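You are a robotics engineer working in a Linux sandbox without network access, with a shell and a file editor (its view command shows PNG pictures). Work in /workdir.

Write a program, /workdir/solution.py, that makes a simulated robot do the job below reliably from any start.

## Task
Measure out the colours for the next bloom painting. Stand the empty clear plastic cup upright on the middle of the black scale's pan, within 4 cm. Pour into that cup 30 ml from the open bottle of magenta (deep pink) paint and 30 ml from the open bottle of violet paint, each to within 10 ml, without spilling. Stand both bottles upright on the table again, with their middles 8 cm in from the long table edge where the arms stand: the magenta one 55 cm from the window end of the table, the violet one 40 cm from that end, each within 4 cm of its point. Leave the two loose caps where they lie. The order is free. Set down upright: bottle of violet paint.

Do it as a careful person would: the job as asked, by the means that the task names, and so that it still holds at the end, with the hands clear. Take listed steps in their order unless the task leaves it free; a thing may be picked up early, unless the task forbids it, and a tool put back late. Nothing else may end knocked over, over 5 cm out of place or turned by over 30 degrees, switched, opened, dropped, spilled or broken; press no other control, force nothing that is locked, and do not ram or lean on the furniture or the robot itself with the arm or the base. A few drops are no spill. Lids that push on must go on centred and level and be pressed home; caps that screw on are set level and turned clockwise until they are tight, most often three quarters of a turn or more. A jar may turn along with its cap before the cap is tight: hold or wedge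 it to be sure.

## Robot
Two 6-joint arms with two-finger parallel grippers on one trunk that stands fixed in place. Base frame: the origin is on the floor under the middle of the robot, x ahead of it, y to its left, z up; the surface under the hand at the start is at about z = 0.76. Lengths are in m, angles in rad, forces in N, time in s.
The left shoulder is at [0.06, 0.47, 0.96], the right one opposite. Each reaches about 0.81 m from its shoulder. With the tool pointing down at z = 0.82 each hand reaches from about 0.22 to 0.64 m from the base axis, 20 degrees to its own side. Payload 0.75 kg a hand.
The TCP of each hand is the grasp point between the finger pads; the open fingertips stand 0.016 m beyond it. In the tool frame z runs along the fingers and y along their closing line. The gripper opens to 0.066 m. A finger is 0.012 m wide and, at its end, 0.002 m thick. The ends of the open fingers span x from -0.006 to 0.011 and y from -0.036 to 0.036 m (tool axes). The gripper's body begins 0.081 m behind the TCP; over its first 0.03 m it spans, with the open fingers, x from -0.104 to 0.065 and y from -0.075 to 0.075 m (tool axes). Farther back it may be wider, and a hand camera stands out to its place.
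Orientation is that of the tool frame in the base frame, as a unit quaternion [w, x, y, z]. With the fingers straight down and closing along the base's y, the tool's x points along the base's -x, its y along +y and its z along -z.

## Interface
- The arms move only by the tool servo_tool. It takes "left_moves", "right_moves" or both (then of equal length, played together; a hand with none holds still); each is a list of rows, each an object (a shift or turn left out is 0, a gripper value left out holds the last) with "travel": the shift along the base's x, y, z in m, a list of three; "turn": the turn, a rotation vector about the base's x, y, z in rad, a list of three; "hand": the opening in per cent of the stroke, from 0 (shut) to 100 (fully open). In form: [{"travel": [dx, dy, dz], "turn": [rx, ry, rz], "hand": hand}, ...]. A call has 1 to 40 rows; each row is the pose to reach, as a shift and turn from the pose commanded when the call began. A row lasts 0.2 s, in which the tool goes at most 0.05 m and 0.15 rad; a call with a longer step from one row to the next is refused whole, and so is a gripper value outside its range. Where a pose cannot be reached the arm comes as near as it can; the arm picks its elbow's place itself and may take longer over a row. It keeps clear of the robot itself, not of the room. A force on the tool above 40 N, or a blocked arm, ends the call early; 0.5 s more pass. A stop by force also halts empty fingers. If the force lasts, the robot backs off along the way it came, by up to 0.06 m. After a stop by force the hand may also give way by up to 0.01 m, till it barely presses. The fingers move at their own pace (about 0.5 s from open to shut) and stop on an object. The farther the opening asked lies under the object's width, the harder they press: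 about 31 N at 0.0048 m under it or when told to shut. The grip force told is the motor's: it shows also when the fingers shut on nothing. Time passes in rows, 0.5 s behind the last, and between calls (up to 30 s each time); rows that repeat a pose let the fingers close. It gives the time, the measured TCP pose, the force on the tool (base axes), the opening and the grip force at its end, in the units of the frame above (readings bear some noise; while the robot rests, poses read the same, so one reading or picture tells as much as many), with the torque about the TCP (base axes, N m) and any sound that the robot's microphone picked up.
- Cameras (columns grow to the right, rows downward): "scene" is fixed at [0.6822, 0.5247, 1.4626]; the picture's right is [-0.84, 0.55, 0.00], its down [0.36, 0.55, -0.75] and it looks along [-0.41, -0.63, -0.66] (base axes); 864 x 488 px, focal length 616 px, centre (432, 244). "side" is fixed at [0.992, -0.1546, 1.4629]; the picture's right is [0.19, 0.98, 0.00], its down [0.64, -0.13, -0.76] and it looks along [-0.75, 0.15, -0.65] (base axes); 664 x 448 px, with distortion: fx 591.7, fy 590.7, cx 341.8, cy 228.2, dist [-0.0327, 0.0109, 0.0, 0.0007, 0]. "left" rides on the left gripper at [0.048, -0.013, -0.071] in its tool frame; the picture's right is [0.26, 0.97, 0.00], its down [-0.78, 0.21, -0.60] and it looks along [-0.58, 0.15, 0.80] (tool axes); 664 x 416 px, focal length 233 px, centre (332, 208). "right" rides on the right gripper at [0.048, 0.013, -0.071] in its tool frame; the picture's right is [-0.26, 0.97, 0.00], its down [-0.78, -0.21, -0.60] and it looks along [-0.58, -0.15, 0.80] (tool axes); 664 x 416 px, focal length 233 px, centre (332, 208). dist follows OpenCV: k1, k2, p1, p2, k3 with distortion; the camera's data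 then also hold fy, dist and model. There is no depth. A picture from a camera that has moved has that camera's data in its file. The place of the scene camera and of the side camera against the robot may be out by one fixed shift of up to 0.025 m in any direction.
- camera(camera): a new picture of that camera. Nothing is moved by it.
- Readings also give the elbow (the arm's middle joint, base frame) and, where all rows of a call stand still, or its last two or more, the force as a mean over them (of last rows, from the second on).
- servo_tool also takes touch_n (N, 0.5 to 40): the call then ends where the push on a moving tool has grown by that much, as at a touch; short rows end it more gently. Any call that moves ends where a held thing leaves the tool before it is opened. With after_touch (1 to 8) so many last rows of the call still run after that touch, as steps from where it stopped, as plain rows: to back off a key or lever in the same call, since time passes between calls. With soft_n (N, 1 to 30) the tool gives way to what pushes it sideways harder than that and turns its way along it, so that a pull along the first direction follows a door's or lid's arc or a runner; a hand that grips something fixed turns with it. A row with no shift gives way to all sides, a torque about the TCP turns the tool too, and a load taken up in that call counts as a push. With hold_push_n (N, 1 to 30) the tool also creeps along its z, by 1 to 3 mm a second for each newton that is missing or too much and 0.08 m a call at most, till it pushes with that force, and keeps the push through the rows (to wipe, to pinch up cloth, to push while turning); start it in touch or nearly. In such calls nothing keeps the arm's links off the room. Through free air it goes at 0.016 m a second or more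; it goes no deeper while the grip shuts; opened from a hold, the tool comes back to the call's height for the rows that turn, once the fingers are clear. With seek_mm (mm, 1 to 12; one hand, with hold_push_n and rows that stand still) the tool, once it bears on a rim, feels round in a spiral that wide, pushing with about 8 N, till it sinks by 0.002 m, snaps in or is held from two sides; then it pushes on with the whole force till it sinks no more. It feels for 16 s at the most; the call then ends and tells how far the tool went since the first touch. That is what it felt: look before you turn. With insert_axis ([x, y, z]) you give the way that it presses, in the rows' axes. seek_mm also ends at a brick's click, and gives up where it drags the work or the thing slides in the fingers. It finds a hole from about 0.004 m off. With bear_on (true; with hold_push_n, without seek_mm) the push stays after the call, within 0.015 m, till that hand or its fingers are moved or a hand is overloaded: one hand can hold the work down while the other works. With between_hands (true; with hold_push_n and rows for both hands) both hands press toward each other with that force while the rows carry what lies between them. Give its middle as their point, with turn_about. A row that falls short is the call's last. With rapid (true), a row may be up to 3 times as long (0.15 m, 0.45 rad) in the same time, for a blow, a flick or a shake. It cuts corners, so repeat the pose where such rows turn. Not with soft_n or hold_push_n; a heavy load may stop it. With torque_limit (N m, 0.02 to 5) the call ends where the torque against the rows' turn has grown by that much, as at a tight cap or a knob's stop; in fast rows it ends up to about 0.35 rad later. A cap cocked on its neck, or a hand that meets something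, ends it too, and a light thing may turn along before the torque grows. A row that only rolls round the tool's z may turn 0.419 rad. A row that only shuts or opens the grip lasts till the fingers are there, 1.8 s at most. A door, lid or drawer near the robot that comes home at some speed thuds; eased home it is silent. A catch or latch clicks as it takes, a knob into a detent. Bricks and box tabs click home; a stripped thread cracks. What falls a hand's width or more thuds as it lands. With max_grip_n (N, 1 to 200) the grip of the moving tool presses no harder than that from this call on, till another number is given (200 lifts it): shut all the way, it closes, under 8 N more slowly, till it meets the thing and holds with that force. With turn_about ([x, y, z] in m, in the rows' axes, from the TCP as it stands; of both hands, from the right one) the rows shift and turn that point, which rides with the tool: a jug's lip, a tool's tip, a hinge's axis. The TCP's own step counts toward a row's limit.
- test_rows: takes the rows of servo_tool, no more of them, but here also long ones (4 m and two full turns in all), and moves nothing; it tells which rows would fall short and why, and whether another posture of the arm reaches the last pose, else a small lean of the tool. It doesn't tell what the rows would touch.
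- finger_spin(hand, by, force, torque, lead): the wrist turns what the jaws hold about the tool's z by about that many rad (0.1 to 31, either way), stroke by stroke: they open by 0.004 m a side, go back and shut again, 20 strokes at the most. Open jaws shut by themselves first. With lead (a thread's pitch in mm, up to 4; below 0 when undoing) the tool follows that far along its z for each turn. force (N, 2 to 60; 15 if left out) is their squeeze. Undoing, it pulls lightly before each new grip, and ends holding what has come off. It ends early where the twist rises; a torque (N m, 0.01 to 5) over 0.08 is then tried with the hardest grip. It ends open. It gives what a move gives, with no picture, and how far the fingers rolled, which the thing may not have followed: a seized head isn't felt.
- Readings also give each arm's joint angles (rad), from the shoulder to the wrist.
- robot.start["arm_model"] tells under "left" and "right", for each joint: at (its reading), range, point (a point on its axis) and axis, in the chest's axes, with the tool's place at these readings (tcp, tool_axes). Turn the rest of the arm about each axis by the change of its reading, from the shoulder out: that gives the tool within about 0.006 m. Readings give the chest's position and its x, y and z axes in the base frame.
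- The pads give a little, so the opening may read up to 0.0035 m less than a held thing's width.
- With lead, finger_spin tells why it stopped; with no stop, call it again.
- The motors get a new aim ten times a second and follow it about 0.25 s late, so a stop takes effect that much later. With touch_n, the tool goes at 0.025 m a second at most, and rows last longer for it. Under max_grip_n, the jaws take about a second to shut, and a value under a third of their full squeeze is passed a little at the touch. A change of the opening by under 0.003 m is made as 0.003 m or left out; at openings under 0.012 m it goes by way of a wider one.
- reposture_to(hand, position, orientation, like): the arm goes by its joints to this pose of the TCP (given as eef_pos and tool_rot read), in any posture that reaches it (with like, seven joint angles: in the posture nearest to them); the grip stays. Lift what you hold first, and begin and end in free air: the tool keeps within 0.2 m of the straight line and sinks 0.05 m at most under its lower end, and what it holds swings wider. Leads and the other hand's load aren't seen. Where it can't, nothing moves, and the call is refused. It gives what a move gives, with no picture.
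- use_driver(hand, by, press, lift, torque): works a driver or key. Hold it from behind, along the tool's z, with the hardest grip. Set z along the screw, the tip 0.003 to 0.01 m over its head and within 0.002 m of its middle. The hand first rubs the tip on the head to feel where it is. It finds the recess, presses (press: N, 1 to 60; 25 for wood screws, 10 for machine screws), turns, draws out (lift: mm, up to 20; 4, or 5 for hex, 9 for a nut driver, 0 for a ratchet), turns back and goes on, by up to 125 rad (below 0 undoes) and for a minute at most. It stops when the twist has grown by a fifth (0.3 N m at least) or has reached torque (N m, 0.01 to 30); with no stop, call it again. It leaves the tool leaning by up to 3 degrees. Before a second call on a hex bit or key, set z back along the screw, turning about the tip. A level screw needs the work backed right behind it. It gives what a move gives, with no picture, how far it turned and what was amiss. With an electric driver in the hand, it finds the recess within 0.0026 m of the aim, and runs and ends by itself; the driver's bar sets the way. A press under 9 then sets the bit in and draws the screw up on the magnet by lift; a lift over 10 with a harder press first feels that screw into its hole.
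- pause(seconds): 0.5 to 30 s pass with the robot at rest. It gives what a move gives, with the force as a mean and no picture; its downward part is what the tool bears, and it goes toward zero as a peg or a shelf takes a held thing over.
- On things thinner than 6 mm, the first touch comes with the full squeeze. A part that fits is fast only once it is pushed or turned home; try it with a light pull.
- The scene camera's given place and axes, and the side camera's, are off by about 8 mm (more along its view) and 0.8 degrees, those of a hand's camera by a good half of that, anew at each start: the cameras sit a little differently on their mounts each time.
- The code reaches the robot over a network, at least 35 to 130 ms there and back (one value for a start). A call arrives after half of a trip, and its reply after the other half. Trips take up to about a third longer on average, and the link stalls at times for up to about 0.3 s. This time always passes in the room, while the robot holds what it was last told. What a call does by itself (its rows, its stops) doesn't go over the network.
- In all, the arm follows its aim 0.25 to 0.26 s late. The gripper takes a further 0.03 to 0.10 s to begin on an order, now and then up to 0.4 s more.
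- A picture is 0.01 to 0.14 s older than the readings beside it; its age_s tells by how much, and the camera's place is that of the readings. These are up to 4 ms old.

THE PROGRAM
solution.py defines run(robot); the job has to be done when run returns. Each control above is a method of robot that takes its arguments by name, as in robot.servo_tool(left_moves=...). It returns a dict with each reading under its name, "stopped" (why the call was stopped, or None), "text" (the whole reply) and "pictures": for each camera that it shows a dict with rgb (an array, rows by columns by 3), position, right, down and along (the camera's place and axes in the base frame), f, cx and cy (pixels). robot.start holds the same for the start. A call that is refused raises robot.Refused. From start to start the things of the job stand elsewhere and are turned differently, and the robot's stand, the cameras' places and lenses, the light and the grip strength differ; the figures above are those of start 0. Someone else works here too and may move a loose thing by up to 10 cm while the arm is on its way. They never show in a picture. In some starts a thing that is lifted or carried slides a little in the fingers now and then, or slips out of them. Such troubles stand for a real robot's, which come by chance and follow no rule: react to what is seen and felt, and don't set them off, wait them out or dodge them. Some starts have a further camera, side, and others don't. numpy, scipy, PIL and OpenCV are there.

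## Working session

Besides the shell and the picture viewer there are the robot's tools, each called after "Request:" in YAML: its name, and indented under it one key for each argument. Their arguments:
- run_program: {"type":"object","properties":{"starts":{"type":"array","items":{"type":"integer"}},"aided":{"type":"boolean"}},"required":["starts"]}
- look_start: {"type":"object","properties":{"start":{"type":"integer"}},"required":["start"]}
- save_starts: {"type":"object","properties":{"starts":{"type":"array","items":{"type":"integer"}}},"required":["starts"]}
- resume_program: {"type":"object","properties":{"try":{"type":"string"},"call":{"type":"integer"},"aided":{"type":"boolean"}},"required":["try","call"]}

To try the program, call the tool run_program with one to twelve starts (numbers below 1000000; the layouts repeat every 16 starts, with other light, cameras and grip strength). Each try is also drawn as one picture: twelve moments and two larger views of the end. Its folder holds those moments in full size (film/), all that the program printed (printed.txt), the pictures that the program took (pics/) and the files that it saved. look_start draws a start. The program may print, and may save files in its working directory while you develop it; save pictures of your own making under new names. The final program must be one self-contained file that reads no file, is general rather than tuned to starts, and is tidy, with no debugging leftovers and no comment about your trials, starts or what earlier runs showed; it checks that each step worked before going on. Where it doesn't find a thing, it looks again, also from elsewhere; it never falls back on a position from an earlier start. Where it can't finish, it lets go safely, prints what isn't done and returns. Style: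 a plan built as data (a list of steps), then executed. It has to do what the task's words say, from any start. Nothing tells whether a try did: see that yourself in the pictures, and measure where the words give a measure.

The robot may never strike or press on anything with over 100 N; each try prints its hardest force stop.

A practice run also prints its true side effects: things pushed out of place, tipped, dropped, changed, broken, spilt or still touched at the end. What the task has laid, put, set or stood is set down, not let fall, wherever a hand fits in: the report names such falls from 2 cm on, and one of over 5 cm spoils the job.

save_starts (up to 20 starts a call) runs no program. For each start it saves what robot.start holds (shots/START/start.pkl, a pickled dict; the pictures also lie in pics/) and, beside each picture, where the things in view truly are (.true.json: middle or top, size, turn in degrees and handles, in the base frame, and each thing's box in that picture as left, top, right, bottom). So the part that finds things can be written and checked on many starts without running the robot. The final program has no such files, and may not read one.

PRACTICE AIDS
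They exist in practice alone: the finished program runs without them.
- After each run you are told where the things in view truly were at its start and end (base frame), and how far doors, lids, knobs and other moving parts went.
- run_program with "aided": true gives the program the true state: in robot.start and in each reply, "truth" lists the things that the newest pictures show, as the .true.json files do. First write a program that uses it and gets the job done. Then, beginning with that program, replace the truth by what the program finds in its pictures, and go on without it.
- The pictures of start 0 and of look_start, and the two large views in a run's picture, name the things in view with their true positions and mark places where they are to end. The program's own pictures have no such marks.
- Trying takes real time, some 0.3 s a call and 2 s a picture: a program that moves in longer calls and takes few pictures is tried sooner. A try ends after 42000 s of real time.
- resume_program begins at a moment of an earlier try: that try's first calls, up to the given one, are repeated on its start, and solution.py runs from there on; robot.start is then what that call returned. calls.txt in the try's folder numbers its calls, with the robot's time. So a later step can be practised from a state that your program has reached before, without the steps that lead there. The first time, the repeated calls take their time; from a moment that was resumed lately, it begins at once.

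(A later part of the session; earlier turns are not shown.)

View /workdir/dev/m2.png

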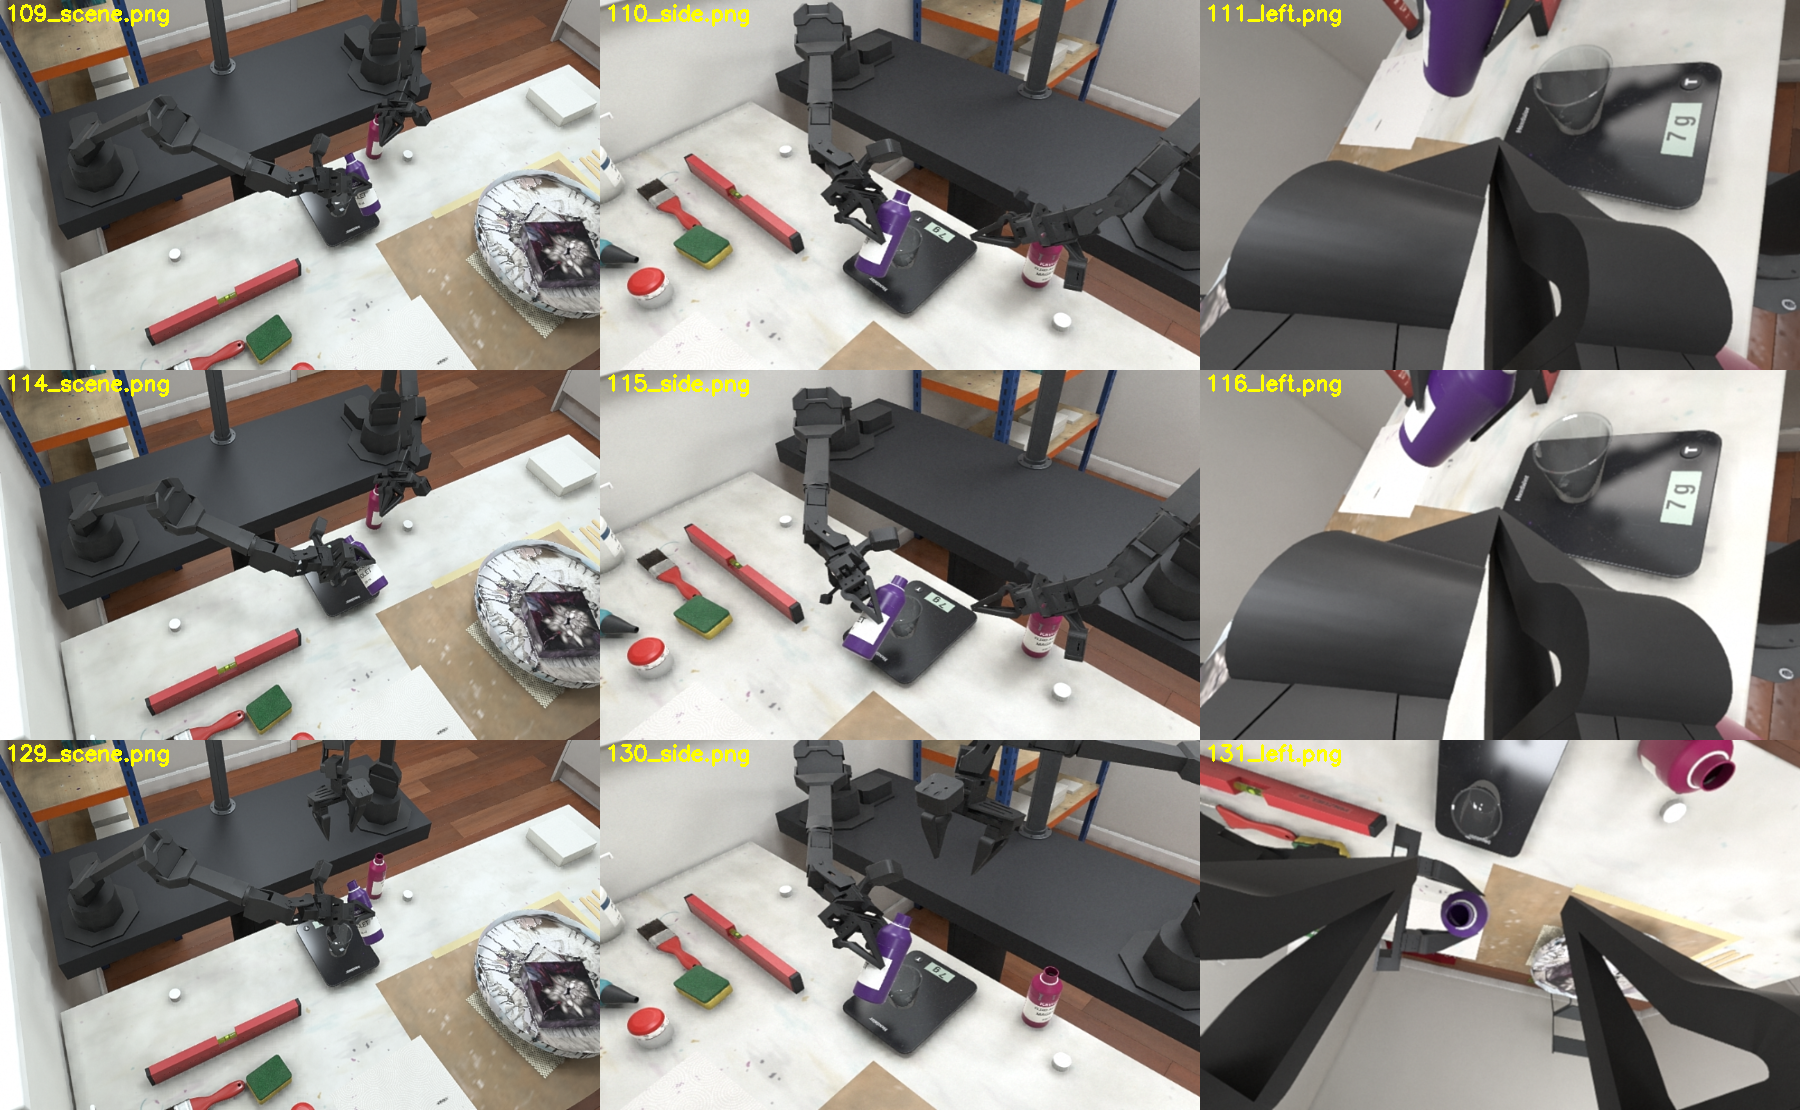

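```bash
cd /workdir && md5sum solution.py dev/solution_042.py && wc -l solution.py && ls runs | tail -20 && cat dev/t45.py | head -60
```

```text
1d290d5de69e79fffd4238e5e4dbd605  solution.py
1d290d5de69e79fffd4238e5e4dbd605  dev/solution_042.py
1588 solution.py
038_start521
038_start522
038_start525
038_start526
039_start526
040_start526
041_start526
042_start622
043_start608
043_start610
043_start612
043_start613
043_start614
043_start616
043_start617
043_start619
043_start620
043_start621
043_start623
043_start625
exec(open('/workdir/dev/common.py').read())
D='/workdir/runs/041_start526/pics/'
S=standing(0.41,0.103); ims=[]
for n in (607,651,653,655,656,657,658,659,660,697,814,906):
    f=glob.glob(D+'%03d_*.png'%n)[0]; v=View(f.split('_')[-1][:-4],pic(f)); fr=doubt(.03,.015,3,10)
    s=track(v,'scale',S,0.045,fr)[0]; P=fit(v,'scale',s.pose,fr).pose
    m=read_display(v,P); P=fit(v,"scale",P,doubt(0.004,0.003,1,1),(4,2),SHAPES["scale"][1:]).pose
    rows,columns=FONT_TOP-(np.arange(60)-10)*FONT_DOT/3,(79.5-np.arange(160))*FONT_DOT/3
    p=v.sample("grey",v.project(placed(P,DISPLAY+grid(rows,columns,[0])))).reshape(60,160)
    ims.append(cv2.resize(np.clip(p/p.max()*255,0,255).astype(np.uint8),None,fx=2,fy=2)); print(n,m.argmax(),m.max().round(2))
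cv2.imwrite('/workdir/dev/m1.png',np.vstack([np.hstack(ims[i:i+4]) for i in (0,4,8)]))
```

```bash
cd /workdir && sed -n 1,420p solution.py
```

```text
"""Stand the cup on the scale, weigh two paints into it and put the bottles in their places."""
import contextlib
import math
from collections import namedtuple
from functools import lru_cache

import cv2
import numpy as np
from numpy.lib.stride_tricks import sliding_window_view
from scipy.ndimage import gaussian_filter1d
from scipy.spatial.transform import Rotation

# ------------------------------------------------------------------ the job

PAINTS = ("violet", "magenta")
LOOSE = (*PAINTS, "cup")
DOSE, SHORTFALL = 35, 7                              # grams in 30 ml of paint, and by how many a dose may fall short
LEAST_TARE = 3                                       # grams that the scale shows when the cup stands on it
FROM_EDGE, FROM_END = 0.08, {"magenta": 0.55, "violet": 0.40}
TOLERANCES = {"cup": 0.028, "magenta": 0.022, "violet": 0.022}      # farther from its place, a thing is set down anew
TABLE_Z = 0.76
SCALE_SIZE = (0.22, 0.17, 0.018)
PAN = np.array([0.018, 0.0, SCALE_SIZE[2]])          # in the scale's frame: x runs away from the display
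DISPLAY = np.array([-0.086, 0.0, SCALE_SIZE[2]])
DISPLAY_SIZE = (0.025, 0.061)
CUP_HEIGHT, CUP_RIM, CUP_FOOT = 0.071, 0.036, 0.025
BOTTLE_HEIGHT, BOTTLE_RADIUS, LABEL_TOP = 0.148, 0.0255, 0.076
UP = np.array([0.0, 0.0, 1.0])


class Trouble(Exception):
    """A step cannot be finished."""


# ----------------------------------------------------------------- geometry

Pose = namedtuple("Pose", "p R")


def turn(vector):
    return Rotation.from_rotvec(vector).as_matrix()


def turn_vector(R):
    return Rotation.from_matrix(R).as_rotvec()


def about(axis, angles):
    """Rotation matrices about the x (0), y (1) or z (2) axis."""
    i, j = (axis + 1) % 3, (axis + 2) % 3
    R = np.zeros(np.shape(angles) + (3, 3))
    R[..., axis, axis] = 1
    R[..., i, i] = R[..., j, j] = np.cos(angles)
    R[..., j, i] = np.sin(angles)
    R[..., i, j] = -R[..., j, i]
    return R


def unit(v):
    return v / np.maximum(np.linalg.norm(v, axis=-1, keepdims=True), 1e-9)


def standing(x, y, z=TABLE_Z, yaw=0.0):
    return Pose(np.array([x, y, z], float), about(2, yaw))


def placed(pose, points):
    return pose.p + np.asarray(points) @ pose.R.T


def chain(a, b):
    return Pose(a.p + (a.R @ b.p[..., None])[..., 0], a.R @ b.R)


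def inverse(a):
    return Pose(-a.R.T @ a.p, a.R.T)


def shifted(pose, shift):
    return Pose(pose.p + shift, pose.R)


def swivelled(grasp, angle):
    """A pose in the tool's frame, turned about the line along which the fingers close."""
    return chain(Pose(np.zeros(3), about(1, angle)), grasp)


def apart(a, b):
    """The level distance between two poses."""
    return np.linalg.norm((a.p - b.p)[:2])


def tool_pose(reading, hand):
    w, x, y, z = reading[hand + "_tool_rot"]
    return Pose(np.array(reading[hand + "_eef_pos"], float), Rotation.from_quat([x, y, z, w]).as_matrix())


# -------------------------------------------------------- the robot's build

SIDE = {"left": -1, "right": 1}
UPPER_ARM, FOREARM, HAND = math.hypot(0.3, 0.06), 0.3, 0.2
UPPER_ARM_SLANT = math.atan2(0.3, 0.06)
WRIST_TO_TOOL = np.array([[0, 0, 1.0], [0, 1, 0], [-1, 0, 0]])
JOINT_LOW = np.array([-3.05, -1.815, 0.035, -3.05, -1.83, -3.05])
JOINT_HIGH = np.array([3.05, 1.222, 3.107, 3.05, 2.0, 3.05])
FULL_OPENING = 0.066
PLATFORM_TOP, PLATFORM_FRONT = 0.833, 0.18           # the plate that the arms are bolted to
ROBOT_POSTS = np.array([[0.06, 0.47, 0.075, 1], [0.06, -0.47, 0.075, 1], [0, 0, 0.03, 2]])      # x, y, radius, top

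# In the tool frame; y is counted from the finger's pad. Spheres are x, y, z and radius.
FINGER_HULL = np.array([[0.010, -0.001, 0.018], [-0.003, -0.001, 0.018], [0.010, 0.002, 0.018], [0.017, 0.034, -0.028],
                        [0.019, 0.036, -0.040], [0.012, 0.045, -0.066], [-0.02, 0.045, -0.075], [-0.03, -0.002, -0.06]])
FINGER_SPHERES = np.array([[0.003, 0.004, 0.008, 0.009], [0, 0.008, -0.012, 0.013], [0, 0.017, -0.035, 0.02],
                           [0, 0.018, -0.062, 0.024]])
BODY_SPHERES = np.array([[0, 0.052, -0.096, 0.025], [0, -0.052, -0.096, 0.025], [0, 0, -0.1, 0.035],
                         [0.047, 0, -0.085, 0.02], [-0.078, 0, -0.1, 0.032], [-0.045, 0, -0.125, 0.028],
                         [0, 0, -0.145, 0.038], [0, 0, -0.2, 0.042]])


def shoulder(hand):
    return np.array([0.06, -0.47 * SIDE[hand], 0.96])


def skeleton(hand, joints):
    """The elbow, the wrist and the tool's pose for one or many sets of joint angles."""
    q, side = np.moveaxis(joints, -1, 0), SIDE[hand]
    heading = about(2, side * q[0])
    forearm = heading @ about(1, q[1] + q[2] - math.pi / 2)
    elbow = shoulder(hand) + UPPER_ARM * (heading @ about(1, q[1] - UPPER_ARM_SLANT))[..., 0]
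    wrist = elbow + FOREARM * forearm[..., 0]
    R = forearm @ about(0, side * q[3]) @ about(1, q[4]) @ about(0, side * q[5]) @ WRIST_TO_TOOL
    return elbow, wrist, Pose(wrist + HAND * R[..., 2], R)


def forward(hand, joints):
    return skeleton(hand, joints)[2]


def backward(hand, pose, bend):
    """Joint angles for one or many tool poses, with the wrist bent to the side of bend's sign; NaN out of reach."""
    side, bend = SIDE[hand], np.sign(bend)
    x, y, z = np.moveaxis(pose.p - HAND * pose.R[..., 2] - shoulder(hand), -1, 0)
    heading, out = np.arctan2(y, x), np.hypot(x, y)
    span = np.hypot(out, z)
    with np.errstate(invalid="ignore"):
        upper = np.arctan2(z, out) + np.arccos((UPPER_ARM ** 2 + span ** 2 - FOREARM ** 2) / (2 * UPPER_ARM * span))
    lower = np.arctan2(z - UPPER_ARM * np.sin(upper), out - UPPER_ARM * np.cos(upper))
    M = about(1, lower) @ about(2, -heading) @ pose.R @ WRIST_TO_TOOL.T
    lift = UPPER_ARM_SLANT - upper
    return np.stack([side * heading, lift, math.pi / 2 - lower - lift,
                     side * np.arctan2(bend * M[..., 1, 0], -bend * M[..., 2, 0]),
                     bend * np.arccos(np.clip(M[..., 0, 0], -1, 1)),
                     side * np.arctan2(bend * M[..., 0, 1], bend * M[..., 0, 2])], axis=-1)


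def both_fingers(points, opening):
    """A finger's points or spheres, for either finger at this opening."""
    pair = [points.copy(), points.copy()]
    for finger, side in zip(pair, (-1, 1)):
        finger[:, 1] = side * (points[:, 1] + opening / 2)
    return pair


def moved_spheres(pose, spheres):
    centres = pose.p[..., None, :] + spheres[:, :3] @ np.swapaxes(pose.R, -1, -2)
    return np.concatenate([centres, np.broadcast_to(spheres[:, 3:], centres.shape[:-1] + (1,))], axis=-1)


def link_spheres(start, end, radii):
    share = np.linspace(0, 1, len(radii), endpoint=False)[:, None]
    centres = start[..., None, :] + share * (end - start)[..., None, :]
    return np.concatenate([centres, np.broadcast_to(np.array(radii)[:, None], centres.shape[:-1] + (1,))], axis=-1)


def arm_spheres(hand, joints, opening):
    """Spheres that wrap the forearm and the hand, the fingers first."""
    elbow, wrist, tool = skeleton(hand, joints)
    on_hand = np.vstack(both_fingers(FINGER_SPHERES, opening) + [BODY_SPHERES])
    forearm = link_spheres(elbow, wrist, [0.055, 0.04, 0.035, 0.04, 0.04, 0.038])
    return np.concatenate([moved_spheres(tool, on_hand), forearm], axis=-2)


def whole_arm_spheres(hand, joints, opening):
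    upper = link_spheres(shoulder(hand), skeleton(hand, joints)[0], [0.07, 0.04, 0.035, 0.035, 0.035, 0.04])
    return np.vstack([arm_spheres(hand, joints, opening), upper])


def joints_of(reading, hand):
    return np.delete(np.array(reading[hand + "_joint angles"], float), 2)
# ------------------------------------------------------------------- vision


class View:
    """One picture as a pinhole camera, with the layers in which outlines are sought."""

    def __init__(self, name, picture):
        self.name = name
        self.blockers = np.zeros((0, 4))             # spheres that stand in the way
        self.tool, self.opening = None, 0.0          # of the hand that carries the camera, if any
        self.covers = []                             # that hand's fingers, as polygons in the picture
        axes = np.column_stack([picture[k] for k in ("right", "down", "along")])
        self.pose = Pose(np.array(picture["position"], float), Rotation.from_matrix(axes).as_matrix())
        self.focal = np.array([picture["f"], picture.get("fy") or picture["f"]], float)
        self.centre = np.array([picture["cx"], picture["cy"]], float) - 0.5
        rgb = np.ascontiguousarray(picture["rgb"])
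        if picture.get("dist") is not None:
            K = np.array([[self.focal[0], 0, self.centre[0]], [0, self.focal[1], self.centre[1]], [0, 0, 1]])
            distortion = np.array(picture["dist"], float)
            maps = cv2.initUndistortRectifyMap(K, distortion, None, K, rgb.shape[1::-1], cv2.CV_32FC1)
            rgb = cv2.remap(rgb, *maps, cv2.INTER_LINEAR, borderMode=cv2.BORDER_REPLICATE)
        self.rgb, self.size, self._layers = rgb, np.array(rgb.shape[1::-1]), {}

    def white(self):
        """The colour of the table and walls in this picture."""
        px = self.rgb[::4, ::4].reshape(-1, 3).astype(np.float32) + 1
        high, low = px.max(1), px.min(1)
        pale = px[(low > 0.7 * high) & (high < 252)]
        pale = pale if len(pale) > 50 else px
        level = pale.sum(1)
        return np.median(pale[level >= np.percentile(level, 80)], axis=0)

    def layer(self, name):
        if name not in self._layers:
            r, g, b = cv2.split(self.rgb.astype(np.float32) / self.white())
            if name == "grey":
                image = (r + g + b) / 3
            elif name == "pale":
                image = np.maximum(np.minimum(np.minimum(r, g), b) - 0.4, 0)
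            else:
                hue = np.degrees(np.arctan2(cv2.blur(b - g, (3, 3)), cv2.blur(r - g, (3, 3))))
                image = np.maximum(b - g, 0) * np.interp(hue, PAINT_HUES[name], [0, 1, 1, 0]).astype(np.float32)
            self._layers[name] = image
        return self._layers[name]

    def project(self, points):
        c = (points - self.pose.p) @ self.pose.R
        return c[..., :2] / np.maximum(c[..., 2:], 1e-3) * self.focal + self.centre

    def shows(self, pixels, border=3):
        return ((pixels >= border) & (pixels <= self.size - 1 - border)).all(-1)

    def sample(self, layer, pixels):
        flat = np.clip(pixels, -1, 2000).astype(np.float32).reshape(-1, pixels.shape[-2], 2)
        values = cv2.remap(self.layer(layer), flat, None, cv2.INTER_LINEAR, borderMode=cv2.BORDER_REPLICATE)
        return values.reshape(pixels.shape[:-1])

    def hidden(self, points):
        """Which points lie behind the robot's plate, an arm or the camera's own fingers."""
        eye = self.pose.p
        share = (PLATFORM_TOP - eye[2]) / np.minimum(points[:, 2] - eye[2], -1e-6)
        behind = (share > 0) & (share < 1) & (eye[0] + share * (points[:, 0] - eye[0]) < PLATFORM_FRONT + 0.02)
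        for polygon in self.covers:
            past_pads = np.abs((points - self.tool.p) @ self.tool.R[:, 1]) > self.opening / 2 + 0.004
            behind |= (depth_inside(polygon, self.project(points)) > 0) & (past_pads | (self.opening < 0.03))
        return behind | (sight_gaps(eye, points, self.blockers) < 0)


def convex_outline(pixels):
    return pixels[cv2.convexHull(pixels.astype(np.float32), returnPoints=False)[:, 0]]


def depth_inside(polygon, pixels):
    """How far the pixels lie inside a convex polygon; negative outside."""
    normals = unit(np.roll(polygon, -1, axis=0) - polygon)[:, ::-1] * [1, -1]
    return ((polygon * normals).sum(1) - pixels @ normals.T).min(-1)


def sight_gaps(eye, points, spheres):
    """By how much the lines of sight from one eye or many to the points miss the spheres."""
    rays, to_centres = points - eye[..., None, :], spheres[:, :3] - eye[..., None, :]
    along = unit(rays) @ np.swapaxes(to_centres, -1, -2)
    miss = np.sqrt(np.maximum((to_centres ** 2).sum(-1)[..., None, :] - along ** 2, 0)) - spheres[:, 3]
    between = (along > 0) & (along < np.linalg.norm(rays, axis=-1)[..., None])
    return np.where(between, miss, 1.0).min(-1, initial=1.0)


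CELL = 0.04                                          # the side of the squares in which the table is searched
SLIDE_COSTS = (0, 0.012, 0.02), (0, 0.05, 0.14)      # a slide, and the gain in score that tells it from mere glare
PAINT_HUES = {"magenta": (7, 14, 38, 46), "violet": (38, 48, 84, 96)}   # degrees in the (R - G, B - G) plane

# A part is a convex body or, if open, a line with its inside on the left. Its outline shows in one layer:
# sign 1 where the inside is higher there, -1 where it is lower; contrast is a plain step. Sign 0 is for
# clear plastic, which dims a pale ground, though never to black, and greys a dark one.
Part = namedtuple("Part", "points layer sign contrast count closed", defaults=(True,))
Outline = namedtuple("Outline", "part points normals")
Sighting = namedtuple("Sighting", "view name pose points pixels normals score")


def rings(profile):
    angles = np.linspace(0, 2 * math.pi, 36, endpoint=False)
    return np.array([[r * math.cos(a), r * math.sin(a), z] for r, z in profile for a in angles])


def slab(length, width, corner, heights, centre=(0, 0)):
    arc = rings([(corner, z) for z in heights])
    reach = np.array([length / 2 - corner, width / 2 - corner, 0])
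    return arc + np.where(arc >= 0, reach, -reach) + [centre[0], centre[1], 0]


def bottle_shape(colour, foot=((0.0235, 0), (BOTTLE_RADIUS, 0.003))):
    body = rings([*foot, (BOTTLE_RADIUS, 0.112), (0.0225, 0.1185), (0.0135, 0.128)])
    neck = rings([(0.012, 0.128), (0.012, BOTTLE_HEIGHT)])
    return [Part(body, colour, 1, 0.07, 56), Part(neck, colour, 1, 0.07, 20)]


SHAPES = {
    "magenta": bottle_shape("magenta"),
    "violet": bottle_shape("violet"),
    "cup": [Part(rings([(CUP_FOOT, 0), (CUP_RIM, CUP_HEIGHT)]), "grey", 0, 0.07, 64)],
    "scale": [Part(slab(*SCALE_SIZE[:2], 0.02, (0.004, SCALE_SIZE[2])), "grey", -1, 0.2, 48),
              Part(slab(*DISPLAY_SIZE, 0.0001, DISPLAY[2:], DISPLAY[:2]), "grey", 1, 0.15, 24)],
    "edge": [Part(np.array([[0, y, 0], [0, y + 0.2, 0]]), "pale", 1, 0.15, 10, False)
             for y in np.arange(-0.5, 0.4, 0.2)],
}
TOPS = {"cup": SHAPES["cup"], **{paint: bottle_shape(paint, [(BOTTLE_RADIUS, LABEL_TOP)]) for paint in PAINTS}}


def fingertip_shape(hand, opening):
    """The silhouettes of both fingertips in the hand's own camera."""
    parts = []
    for side in (-1, 1):
        outer = [0.0035, 0.0127, -0.022] if side == SIDE[hand] else [0.003, 0.0152, -0.022]
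        front, back = np.array([0.0088, opening / 2 - 0.0007, 0.016]), np.array([-0.0021, opening / 2, 0.016])
        line = np.array([front + outer, front, back, back + [-0.0065, 0, -0.035]]) * [1, side, 1]
        parts.append(Part(line[::-side], "grey", -1, 0.15, 36, False))
    return parts


def outlines(view, parts, pose):
    """Evenly spread points on the silhouette of each part, with their outward normals in the picture."""
    found, hulls = [], []
    for part in parts:
        world = placed(pose, part.points)
        if ((world - view.pose.p) @ view.pose.R[:, 2]).min() < 0.015:
            continue
        pixels = view.project(world)
        order = np.arange(len(pixels))
        if part.closed:
            order = cv2.convexHull(pixels.astype(np.float32), returnPoints=False)[:, 0]
            order = np.append(order, order[0])
        steps = np.diff(pixels[order], axis=0)
        run = np.concatenate([[0], np.cumsum(np.linalg.norm(steps, axis=1) + 1e-9)])
        at = np.interp((np.arange(part.count) + 0.5) / part.count * run[-1], run, np.arange(len(run)))
        i = at.astype(int)
        points = part.points[order[i]] + (at - i)[:, None] * (part.points[order[i + 1]] - part.points[order[i]])
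        found.append(Outline(part, points, unit(steps[i])[:, ::-1] * [1, -1]))
        hulls.append(pixels[order[:-1]])
    visible = []
    for own, (part, points, normals) in enumerate(found):
        world = placed(pose, points)
        keep = ~view.hidden(world)
        for other, hull in enumerate(hulls):
            if other != own and part.closed and found[other].part.sign == part.sign:
                keep &= depth_inside(hull, view.project(world)) < -1
        if keep.any():
            visible.append(Outline(part, points[keep], normals[keep]))
    return visible


def step_strength(part, inside, outside):
    step = (inside - outside) / part.contrast
    if part.sign:
        return step * part.sign
    step = np.where(outside > 0.55, -step, np.where(outside < 0.25, step, np.abs(step)))
    return step * np.clip((inside / np.maximum(outside, 0.01) - 0.35) / 0.1, 0, 1)


def outline_scores(view, parts, pose, shifts, gap=2.0):
    """How much of the outline shows (0 to 1) when the thing is shifted by each of the shifts."""
    total, count = np.zeros(len(shifts)), np.zeros(len(shifts))
    for part, points, normals in outlines(view, parts, pose):
        pixels = view.project(placed(pose, points) + shifts[:, None])
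        seen = view.shows(pixels)
        tangents = normals[:, ::-1] * [1, -1]
        inside, outside, before, after = (view.sample(part.layer, pixels + gap * way)
                                          for way in (-normals, normals, tangents, -tangents))
        if part.layer in PAINTS:
            inside, outside, before, after = np.minimum([inside, outside, before, after], 1.3 * part.contrast)
        crossing = np.maximum(np.abs(before - after) / part.contrast - 0.6, 0)
        strength = step_strength(part, inside, outside) - 0.5 * crossing
        total += (np.clip(strength, -0.5, 1) * seen).sum(1)
        count += seen.sum(1)
    return total / np.maximum(count, 0.6 * sum(part.count for part in parts))


def edge_matches(view, parts, pose, reach):
    """For the outline's points, the nearest clear edge within reach pixels: points, pixels and normals."""
    matches = [(np.zeros((0, 3)), np.zeros((0, 2)), np.zeros((0, 2)))]
    offsets = np.arange(-reach - 2, reach + 2.1, 0.5)
    for part, points, normals in outlines(view, parts, pose):
        pixels = view.project(placed(pose, points))
        line = pixels[:, None] + offsets[:, None] * normals[:, None]
        tangents = (normals[:, ::-1] * [1, -1])[:, None]
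        profile = sum(view.sample(part.layer, line + k * tangents) for k in (-1, 0, 1)) / 3
        profile = gaussian_filter1d(profile, 1.2, axis=1)
        strength = step_strength(part, profile[:, :-6], profile[:, 6:])
        middle = strength[:, 1:-1]
        peaks = (middle >= strength[:, :-2]) & (middle > strength[:, 2:]) & (middle > 0.4)
        merit = peaks * np.sqrt(np.clip(middle, 0, 4)) * np.exp(-0.5 * (offsets[4:-4] / reach) ** 2)
        best, rows = merit.argmax(1), np.arange(len(points))
        before, top, after = (strength[rows, best + k] for k in range(3))
        offset = offsets[best + 4] + 0.25 * (before - after) / np.minimum(before - 2 * top + after, -1e-6)
        edges = pixels + offset[:, None] * normals
        good = (merit.max(1) > 0) & view.shows(edges) & view.shows(pixels)
        matches.append((points[good], edges[good], normals[good]))
    return [np.concatenate(column) for column in zip(*matches)]


def doubt(xy=0.0, z=0.0, tilt=0.0, yaw=0.0):
    """Standard deviations of a pose (turn, then shift); tilt and yaw are in degrees."""
    return np.maximum([math.radians(tilt), math.radians(tilt), math.radians(yaw), xy, xy, z], 1e-6)


def adjust(sightings, things, cameras=None, rounds=6, start=None):
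    """Poses of things and cameras that best explain the sightings.

    things maps names and cameras maps views to (expected pose, doubt); other views count as exact."""
    priors = {**things, **(cameras or {})}
    poses = {key: pose for key, (pose, _) in priors.items()}
    poses.update(start or {})
```

```bash
cd /workdir && sed -n 420,800p solution.py
```

```text
    poses.update(start or {})
    slot = {key: slice(6 * k, 6 * k + 6) for k, key in enumerate(priors)}
    sigma = np.concatenate([spread for _, spread in priors.values()])
    for k in range(rounds):
        H = np.eye(len(sigma))
        g = np.concatenate([np.concatenate([turn_vector(poses[key].R @ pose.R.T), poses[key].p - pose.p])
                            for key, (pose, _) in priors.items()]) / sigma
        for s in sightings:
            thing, camera = poses[s.name], poses.get(s.view, s.view.pose)
            world = placed(thing, s.points)
            c = (world - camera.p) @ camera.R
            depth = np.maximum(c[:, 2:], 1e-3)
            error = ((c[:, :2] / depth * s.view.focal + s.view.centre - s.pixels) * s.normals).sum(1)
            pull = s.normals * s.view.focal / depth
            pull = np.column_stack([pull, -(pull * c[:, :2] / depth).sum(1)]) @ camera.R.T
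            J = np.zeros((len(world), len(sigma)))
            J[:, slot[s.name]] = np.hstack([np.cross(world - thing.p, pull), pull])
            if s.view in slot:
                J[:, slot[s.view]] = -np.hstack([np.cross(world - camera.p, pull), pull])
            J *= sigma
            weight = 0.5 / (1 + (error / (1.2 * 1.6 ** max(rounds - 3 - k, 0))) ** 2)
            H += J.T @ (J * weight[:, None])
            g += J.T @ (error * weight)
        change = -np.linalg.solve(H, g) * sigma
        for key, part in slot.items():
            poses[key] = Pose(poses[key].p + change[part][3:], turn(change[part][:3]) @ poses[key].R)
    return poses


def fit(view, name, pose, spread, reaches=(7, 4, 2.5), parts=None):
    """Settles a thing's outline on the edges in one picture."""
    parts = parts or SHAPES[name]
    prior = {name: (pose, spread)}
    for reach in reaches:
        sighting = Sighting(view, name, pose, *edge_matches(view, parts, pose, reach), 0.0)
        pose = adjust([sighting], prior, rounds=4, start={name: pose})[name]
    points, pixels, normals = edge_matches(view, parts, pose, 2)
    score = float(outline_scores(view, parts, pose, np.zeros((1, 3)), 1.5)[0])
    return Sighting(view, name, pose, points, pixels, normals, score)


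def grid(*ticks):
    return np.stack(np.meshgrid(*ticks, indexing="ij"), axis=-1).reshape(-1, len(ticks))


def ticks(half, step):
    count = int(half / step + 0.5)
    return step * np.arange(-count, count + 1)


def best_fits(view, name, hits, spread, keep, parts=None):
    """Fits the best few of the hits (score, pose) and gives the sightings, best first."""
    found = []
    for score, pose in sorted(hits, key=lambda hit: -hit[0])[:keep]:
        if score > 0.12:
            reach = np.clip(0.007 * view.focal[0] / np.linalg.norm(pose.p - view.pose.p), 5, 12)
            found.append(fit(view, name, pose, spread, (reach, 0.6 * reach, 2.5), parts))
    return sorted(found, key=lambda sighting: -sighting.score)


def search(view, name, guesses, spread):
    """Sightings of a thing that stands within half a cell of any of the guesses."""
    hits = []
    for pose in guesses:
        if any(view.shows(view.project(placed(pose, part.points)), -20).any() for part in SHAPES[name]):
            pixel = np.linalg.norm(pose.p - view.pose.p) / view.focal[0]
            step = ticks(CELL / 2, float(np.clip(3 * pixel, 0.002, 0.004)))
            shifts = grid(step, step, [0])
            scores = outline_scores(view, SHAPES[name], pose, shifts)
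            hits.append((scores.max(), shifted(pose, shifts[scores.argmax()])))
    return best_fits(view, name, hits, spread, keep=6)


def track(view, name, guess, radius, spread, parts=None):
    """Sightings of a thing that is within radius of the guess in any direction."""
    parts = parts or SHAPES[name]
    ray = placed(guess, parts[0].points).mean(0) - view.pose.p
    across = unit(np.cross(view.pose.R[:, 1], ray))
    pixel = np.linalg.norm(ray) / view.focal[0]
    step = ticks(radius, max(2.5 * pixel, radius / 12))
    sideways = grid(step, step) @ np.array([across, np.cross(unit(ray), across)])
    hits = [(1.0, guess)]
    for depth in ticks(radius, 0.07 * np.linalg.norm(ray)):
        shifts = sideways + depth * unit(ray)
        scores = outline_scores(view, parts, guess, shifts, 0.8 * (step[1] - step[0]) / pixel)
        hits.append((scores.max(), shifted(guess, shifts[scores.argmax()])))
    return best_fits(view, name, hits, spread, keep=3, parts=parts)


def between_fingers(view, name, grasp, play):
    """The score and the pose in the tool's frame of a thing that slides and swivels on the pads, with play across."""
    sinking, rising, sideways, gap = (0.058, play, 0.004, 5) if name in PAINTS else (0.014, 0.014, 0.012, 2.5)
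    axis, across = grasp.R[:, 2], np.array([0.0, 1.0, 0.0])
    steps = grid(np.arange(-sinking, rising + 0.001, 0.002), ticks(play, 0.002), ticks(sideways, 0.002))
    shifts, swivels = steps @ np.array([axis, across, np.cross(axis, across)]), np.radians(ticks(16, 4))
    poses = [chain(view.tool, swivelled(grasp, swivel)) for swivel in swivels]
    scores = np.array([outline_scores(view, TOPS[name], pose, shifts @ view.tool.R.T, gap) for pose in poses])
    merits = scores - np.interp(np.linalg.norm(shifts, axis=1), *SLIDE_COSTS) - 0.4 * np.abs(swivels)[:, None]
    weights = np.exp((merits - merits.max()) / 0.015)
    weights /= weights.sum()
    return scores.flat[merits.argmax()], shifted(swivelled(grasp, weights.sum(1) @ swivels), weights.sum(0) @ shifts)


def is_clear(sighting):
    """Whether a thing with the cup's outline is see-through at its rim, as the cup is even with paint in it."""
    pixels = sighting.view.project(placed(sighting.pose, rings([(0.028, CUP_HEIGHT)])))
    return np.mean(sum(sighting.view.sample(paint, pixels) for paint in PAINTS) > 0.04) < 0.45


def cells(pose, radius):
    step = ticks(radius, CELL)
    return [shifted(pose, shift) for shift in grid(step, step, [0]) if np.linalg.norm(shift) <= radius + CELL / 2]


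def end_lines(view, edge, places):
    """How clearly a dark line runs across the table at each of the places along its edge."""
    points = placed(edge, grid(np.linspace(0.015, 0.15, 12), places, [0]))
    pixels = view.project(points)
    seen = view.shows(pixels) & ~view.hidden(points) & ((points - view.pose.p) @ view.pose.R[:, 2] > 0)
    grey = np.where(seen, view.sample("grey", pixels), np.nan).reshape(12, -1)
    grey = gaussian_filter1d(grey, 1, axis=1)
    valley = np.minimum(np.roll(grey, 7, axis=1), np.roll(grey, -7, axis=1)) - grey
    return np.median(np.nan_to_num(valley), axis=0)


FONT = """
 ++###+  |   +++   |  +###+  |  +###+  |    +++  | ++++++  |  +###+  |+######+ |  +###+  |  +##+   |         |
 +#####+ | +###+   | ###+##+ | ###+##+ |    ###  | ######+ | +#####+ |++++++## | ###+##+ | ###+##+ |         |
+##  +#+ |+#+##+   | ##   ## |+##   ## |   ####  | ##      | ##   ++ |     +#+ |+##   ## |+##   ## |         |
+#+   ## |   +#+   |      ## |      ## |  +#+##  |+#+      | #+      |     ##  |+#+   ## |+#+   ## | +###++#+|
+#+   ##+|   +#+   |     +## |     ##+ |  #+ ##  |+##+##+  |+#+ ++   |    ##+  | ##+ ##+ |+#+   ##+| ##+ +###|
##+   ##+|   +#+   |    +##+ |   ###+  | ##  ##  |+######+ |+######+ |    ##   | +#####  | ##  +##+| ##   +##|
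##+   ##+|   +#+   |   +##+  |   +###+ |+#   ##  | +    ## |+##   ## |   ##+   | ##+ +#+ | +######+|+##    ##|
+#+   ##+|   +#+   |  +##    |      ## |##   ##+ |      ## |+#+   ##+|   ##    |+#+   ## |   ++ ## |+##    ##|
+##   ## |   +#+   | +##     |++    ##+|########+|      ## | ##   ## |  +#+    |##+   ##+|      ## | ##   +##|
 ##++##+ |   +#+   | ##+     |+##  +## |     ##+ |+#+  +## | ##+  ## |  ##+    |+#+   ## | #+  +#+ | ##+  +##|
 +#####+ |+####### |+#######+| ######+ |     ##  | ######  | +#####+ |  ##+    | ######+ | +####+  | +###+###|
  ++++   | +++++++ |++++++++ |  +++++  |     ++  |  ++++   |   ++++  |  ++     |  +++++  |  ++++   |      +##|
"""
FONT_DOT, FONT_TOP = 0.00131, 0.0098                 # a dot's size; the text's top, from the display's middle
THREE_DIGITS = 0.93                                  # the display shrinks a long text to fit


@lru_cache
def display_texts():
    """The display's look for each weight in grams at several blurs, as vectors to correlate with."""
    dots = np.array([[max(" +#".find(c), 0) / 2 for c in line] for line in FONT.strip("\n").split("\n")], np.float32)
    glyphs = [np.kron(dots[:, k:k + 9], np.ones((2, 2))) for k in range(0, dots.shape[1], 10)]
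    texts = []
    for grams in range(150):
        text = np.hstack([glyphs[int(digit)] for digit in str(grams)] + [np.zeros((24, 10)), glyphs[10]])
        size = THREE_DIGITS if grams > 99 else 1
        centring = np.array([[size, 0, (83 - size * (text.shape[1] - 1)) / 2], [0, size, 11.5 * (1 - size)]])
        text = cv2.warpAffine(text, centring, (84, 24))
        texts.append([cv2.GaussianBlur(text, (0, 0), blur, borderType=cv2.BORDER_CONSTANT).ravel()
                      for blur in (1.2, 2, 3)])
    return unit(np.array(texts) - np.mean(texts, axis=-1, keepdims=True)).astype(np.float32)


def read_display(view, scale):
    """How well each whole number of grams matches the display (-1 to 1)."""
    scale = fit(view, "scale", scale, doubt(0.004, 0.003, 1, 1), (4, 2), SHAPES["scale"][1:]).pose
    rows, columns = FONT_TOP - (np.arange(30) - 2.5) * FONT_DOT / 2, (44.5 - np.arange(90)) * FONT_DOT / 2
    patch = view.sample("grey", view.project(placed(scale, DISPLAY + grid(rows, columns, [0])))).reshape(30, 90)
    ink = 1 - patch / np.maximum(cv2.blur(cv2.dilate(patch, np.ones((11, 11))), (9, 9)), 0.05)
    windows = sliding_window_view(ink, (24, 84)).reshape(-1, 24 * 84)
    return (display_texts() @ unit(windows - windows.mean(1, keepdims=True)).T).max(axis=(1, 2))


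# ------------------------------------------------------------------ the map

SURE = {"scale": 0.5, "cup": 0.55, "magenta": 0.42, "violet": 0.42, "edge": 0.45}     # least scores of outlines
UNLABELLED = 0.58                                    # under this score, a bottle's label may hide much of its outline
STAYED = 0.016                                       # a thing seen this near to its known place has not moved
SUNKEN = 0.03                                        # what seems to stand this far under the table is something else
LEGIBLE, PLAIN = 0.8, 0.88                           # matches of the display with a weight
WORK_AREA = grid(np.arange(0.22, 0.6, CELL), np.arange(-0.46, 0.56, CELL))
END_GAP = 0.01                                       # the dark line lies this far past the table's end, at the wall
SWIVELS = np.radians([-30, -15, 0, 15, 30])
HAND_DOUBT = doubt(0.008, 0.008, 2.5, 2.5)           # of a hand, against its readings
FIXED_DOUBT, TRUED_DOUBT = doubt(0.018, 0.018, 0.8, 0.8), doubt(0.002, 0.002, 0.1, 0.1)


class Eyes:
    """The cameras, and the map of where the things are."""

    def __init__(self, robot, arms):
        self.robot, self.arms = robot, arms
        self.fixed = [camera for camera in robot.start["pictures"] if camera not in SIDE]
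        self.where, self.trued, self.corner = {}, {}, None
        self.mount, self.mount_errors = {}, {hand: [] for hand in SIDE}

    def view(self, camera):
        view = View(camera, self.robot.camera(camera=camera)["pictures"][camera])
        view.blockers = np.vstack([arm.spheres() for arm in self.arms.values() if arm.hand != camera])
        view.pose = self.trued.get(camera, view.pose)
        if camera in SIDE:
            arm = self.arms[camera]
            self.mount.setdefault(camera, chain(inverse(arm.pose), view.pose))
            view.tool = chain(view.pose, inverse(self.mount[camera]))
            if arm.opening > 0.9 * FULL_OPENING and len(self.mount_errors[camera]) < 8:
                self.check_mount(view, arm)
            view.pose, view.opening = chain(view.tool, self.camera_in_tool(camera)), arm.opening
            view.covers = [convex_outline(view.project(placed(view.tool, hull)))
                           for hull in both_fingers(FINGER_HULL, arm.opening)]
        return view

    def check_mount(self, view, arm):
        """Notes how far the camera sits off its given place, from where it sees the open fingertips."""
        parts, step = fingertip_shape(arm.hand, arm.opening), ticks(0.012, 0.002)
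        shifts = grid(step, step, step) @ view.tool.R.T
        scores = outline_scores(view, parts, view.tool, shifts, 3) - 300 * (shifts ** 2).sum(1)
        seen = fit(view, "fingers", shifted(view.tool, shifts[scores.argmax()]), doubt(0.01, 0.01), parts=parts)
        if seen.score > 0.5:
            self.mount_errors[arm.hand].append((view.tool.p - seen.pose.p) @ view.tool.R)

    def camera_in_tool(self, hand):
        return shifted(self.mount[hand], np.median(self.mount_errors[hand] or [np.zeros(3)], axis=0))

    def is_held(self, name):
        return any(arm.load == name for arm in self.arms.values())

    def stands(self, name):
        return name in self.where and not self.is_held(name)

    def inside_scale(self, pose):
        """How far a place lies inside the scale's outline; negative outside."""
        if "scale" not in self.where:
            return -1.0
        return (np.array(SCALE_SIZE[:2]) / 2 - np.abs(chain(inverse(self.where["scale"]), pose).p[:2])).min()

    def has_room(self, name, pose):
        """Whether a cup or a bottle could stand there, beside what has been found before it."""
        if name not in LOOSE:
            return True
        bottles = [self.where[other] for other in PAINTS if other != name and self.stands(other)]
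        return abs(self.inside_scale(pose)) > 0.01 and all(apart(bottle, pose) > 0.05 for bottle in bottles)

    def settled(self, name, pose):
        """The pose of a thing that stands at this place, on the table or on the scale."""
        height = TABLE_Z + (PAN[2] if name in LOOSE and self.inside_scale(pose) > 0 else 0)
        return standing(*pose.p[:2], height, math.atan2(pose.R[1, 0], pose.R[0, 0]))

    def place_of(self, sighting):
        """Where the line of sight puts a thing, given what it stands on."""
        if self.is_held(sighting.name):
            return sighting.pose
        middle = placed(sighting.pose, SHAPES[sighting.name][0].points).mean(0)
        ray, rise = middle - sighting.view.pose.p, self.settled(sighting.name, sighting.pose).p[2] - sighting.pose.p[2]
        return self.settled(sighting.name, shifted(sighting.pose, ray * rise / min(ray[2], -0.05)))

    def freedom(self, name, view=None):
        """How far a thing's pose may give way to its outline: in the map, or as one untrued camera sees it."""
        yaw = 0 if name in LOOSE else 10
        if self.is_held(name):
            return doubt(0.02, 0.02, 4, 4)
        return doubt(0.05, 0, 0, yaw) if view is None else doubt(0.03, 0.015, 3, yaw)

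    def camera_doubt(self, view):
        if view.tool:
            return HAND_DOUBT
        return TRUED_DOUBT if view.name in self.trued else FIXED_DOUBT

    def searches(self, name, thorough):
        """Ever wider sets of places at which to seek a thing."""
        if name == "edge":
            yield [standing(x, 0, yaw=yaw) for x in np.arange(0.18, 0.4, CELL) for yaw in np.radians(ticks(6, 1))]
            return
        if name in self.where:
            yield cells(self.where[name], 0.12)
        if not thorough:
            return
        for yaw in [0] + (sorted(range(-168, 181, 12), key=abs)[1:] if name == "scale" else []):
            yield [standing(x, y, yaw=math.radians(yaw)) for x, y in WORK_AREA]

    def agreed(self, sightings):
        """The sure sightings, one of each view, that agree best about a thing's place."""
        sure = [s for s in sightings if s.score >= SURE[s.name]]
        places = [self.place_of(s) for s in sure]
        best = []
        for centre in places:
            near = [s for s, place in zip(sure, places) if self.disagreement(s.name, centre, place) < 0.05]
            near = list({s.view: s for s in sorted(near, key=lambda s: s.score)}.values())
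            best = max(best, near, key=lambda group: sum(s.score - SURE[s.name] + 0.02 for s in group))
        return best

    @staticmethod
    def disagreement(name, a, b):
        """How far two places of a thing differ; the table's edge has no place along itself."""
        return np.linalg.norm(chain(inverse(a), b).p * [1, name != "edge", 1])

    def near(self, name, views, guess):
        """Sightings round a guess; it takes two cameras to tell that a standing cup or bottle has been shifted."""
        def stayed(sighting):
            return name not in LOOSE or self.is_held(name) or apart(self.place_of(sighting), guess) < STAYED

        radius = 0.045 if self.is_held(name) else 0.03
        sightings = [s for view in views for s in track(view, name, guess, radius, self.freedom(name, view))]
        found = self.agreed(sightings)
        return found if sum(not stayed(s) for s in found) >= 2 else self.agreed(list(filter(stayed, sightings)))

    def expect_load(self, arm, views):
        """Puts a held bottle on the map where the readings say, swivelled on the pads as the cameras see it."""
        guesses = {swivel: chain(arm.pose, swivelled(arm.grasp, swivel)) for swivel in SWIVELS}
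        merits = {swivel: sum(s.score - 0.3 for s in self.near(arm.load, views, guess)) - 0.5 * abs(swivel)
                  for swivel, guess in guesses.items()}
        self.where[arm.load] = guesses[max(merits, key=merits.get)]

    def find(self, name, views, thorough):
        """Sightings of a thing at its known place or else at a new one; if not thorough, nearby and by two cameras."""
        if name in self.where:
            found = self.near(name, views, self.where[name])
            if found or self.is_held(name):
                return found
        for guesses in self.searches(name, thorough):
            guesses = [self.settled(name, guess) for guess in guesses]
            found = [s for view in views for s in search(view, name, guesses, self.freedom(name, view))]
            found = [s for s in found if self.has_room(name, self.place_of(s)) and (name != "cup" or is_clear(s))]
            found = self.agreed(found)
            if len(found) >= (2 if name in LOOSE and not thorough else 1):
                return found
        return []

    def locate(self, names, views, thorough=False):
        """Brings the map up to date from these pictures and gives the names that were not seen."""
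        cameras = {view: (view.pose, self.camera_doubt(view)) for view in views}
        things, sightings = {}, []

        def settle():
            poses = adjust(sightings, things, cameras, start={view: view.pose for view in views})
            self.where.update({name: poses[name] for name in things})
            for view in views:
                view.pose = poses[view]

        for name in names:
            found = self.find(name, views, thorough)
            if found:
                expected = self.where[name] if self.is_held(name) else self.place_of(max(found, key=lambda s: s.score))
                things[name] = (expected, self.freedom(name))
                sightings += found
                settle()
        if things:
            closer = doubt(0.004, 0.002, 0.5, 0.5)
            sightings = [fit(view, name, self.where[name], closer, (4, 2.5)) for view in views for name in things]
            sightings = [s for s in sightings if s.score >= SURE[s.name] - 0.1]
            settle()
        return [name for name in names if name not in {s.name for s in sightings}]

    def measure_table(self, views):
        """Finds the corner between the long edge and the window end, and keeps the fixed cameras as trued."""
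        edge, places = self.where["edge"], np.arange(-0.9, -0.3, 0.002)
        lines = sum(gaussian_filter1d(np.clip(end_lines(view, edge, places), 0, 0.08), 2) for view in views)
        if lines.max() > 0.015:
            self.corner = shifted(edge, edge.R[:, 1] * (places[lines.argmax()] + END_GAP))
            self.trued = {view.name: view.pose for view in views if not view.tool}

    def true_tool(self, view):
        """Where a hand truly is, going by its camera's place once that is trued."""
        return chain(view.pose, inverse(self.camera_in_tool(view.name)))

    def seen_ahead(self, arm, name, expected):
        """The pose in the tool's frame of a thing that the hand is closing in on, or None."""
        view, spread = self.view(arm.hand), doubt(0.02, 0.02, 5)
        found = track(view, name, expected, 0.03, spread)
        if name in PAINTS and all(s.score < UNLABELLED for s in found):
            found += track(view, name, expected, 0.03, spread, TOPS[name])
        found = [s for s in found if s.score >= SURE[name] - 0.1 and s.pose.p[2] > self.where[name].p[2] - SUNKEN]
        return chain(inverse(view.tool), max(found, key=lambda s: s.score).pose) if found else None


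class Gauge:
    """The scale's display, as one camera that stands still sees it."""

    def __init__(self, eyes, cameras):
        """Takes the first of the cameras in which the digits are plain, or else the best."""
        self.eyes, self.last, self.tare, best = eyes, None, 0, 0
        for camera in cameras:
            view = eyes.view(camera)
            for pose in self.scale_poses(view):
                match = read_display(view, pose).max()
                if match > best:
```

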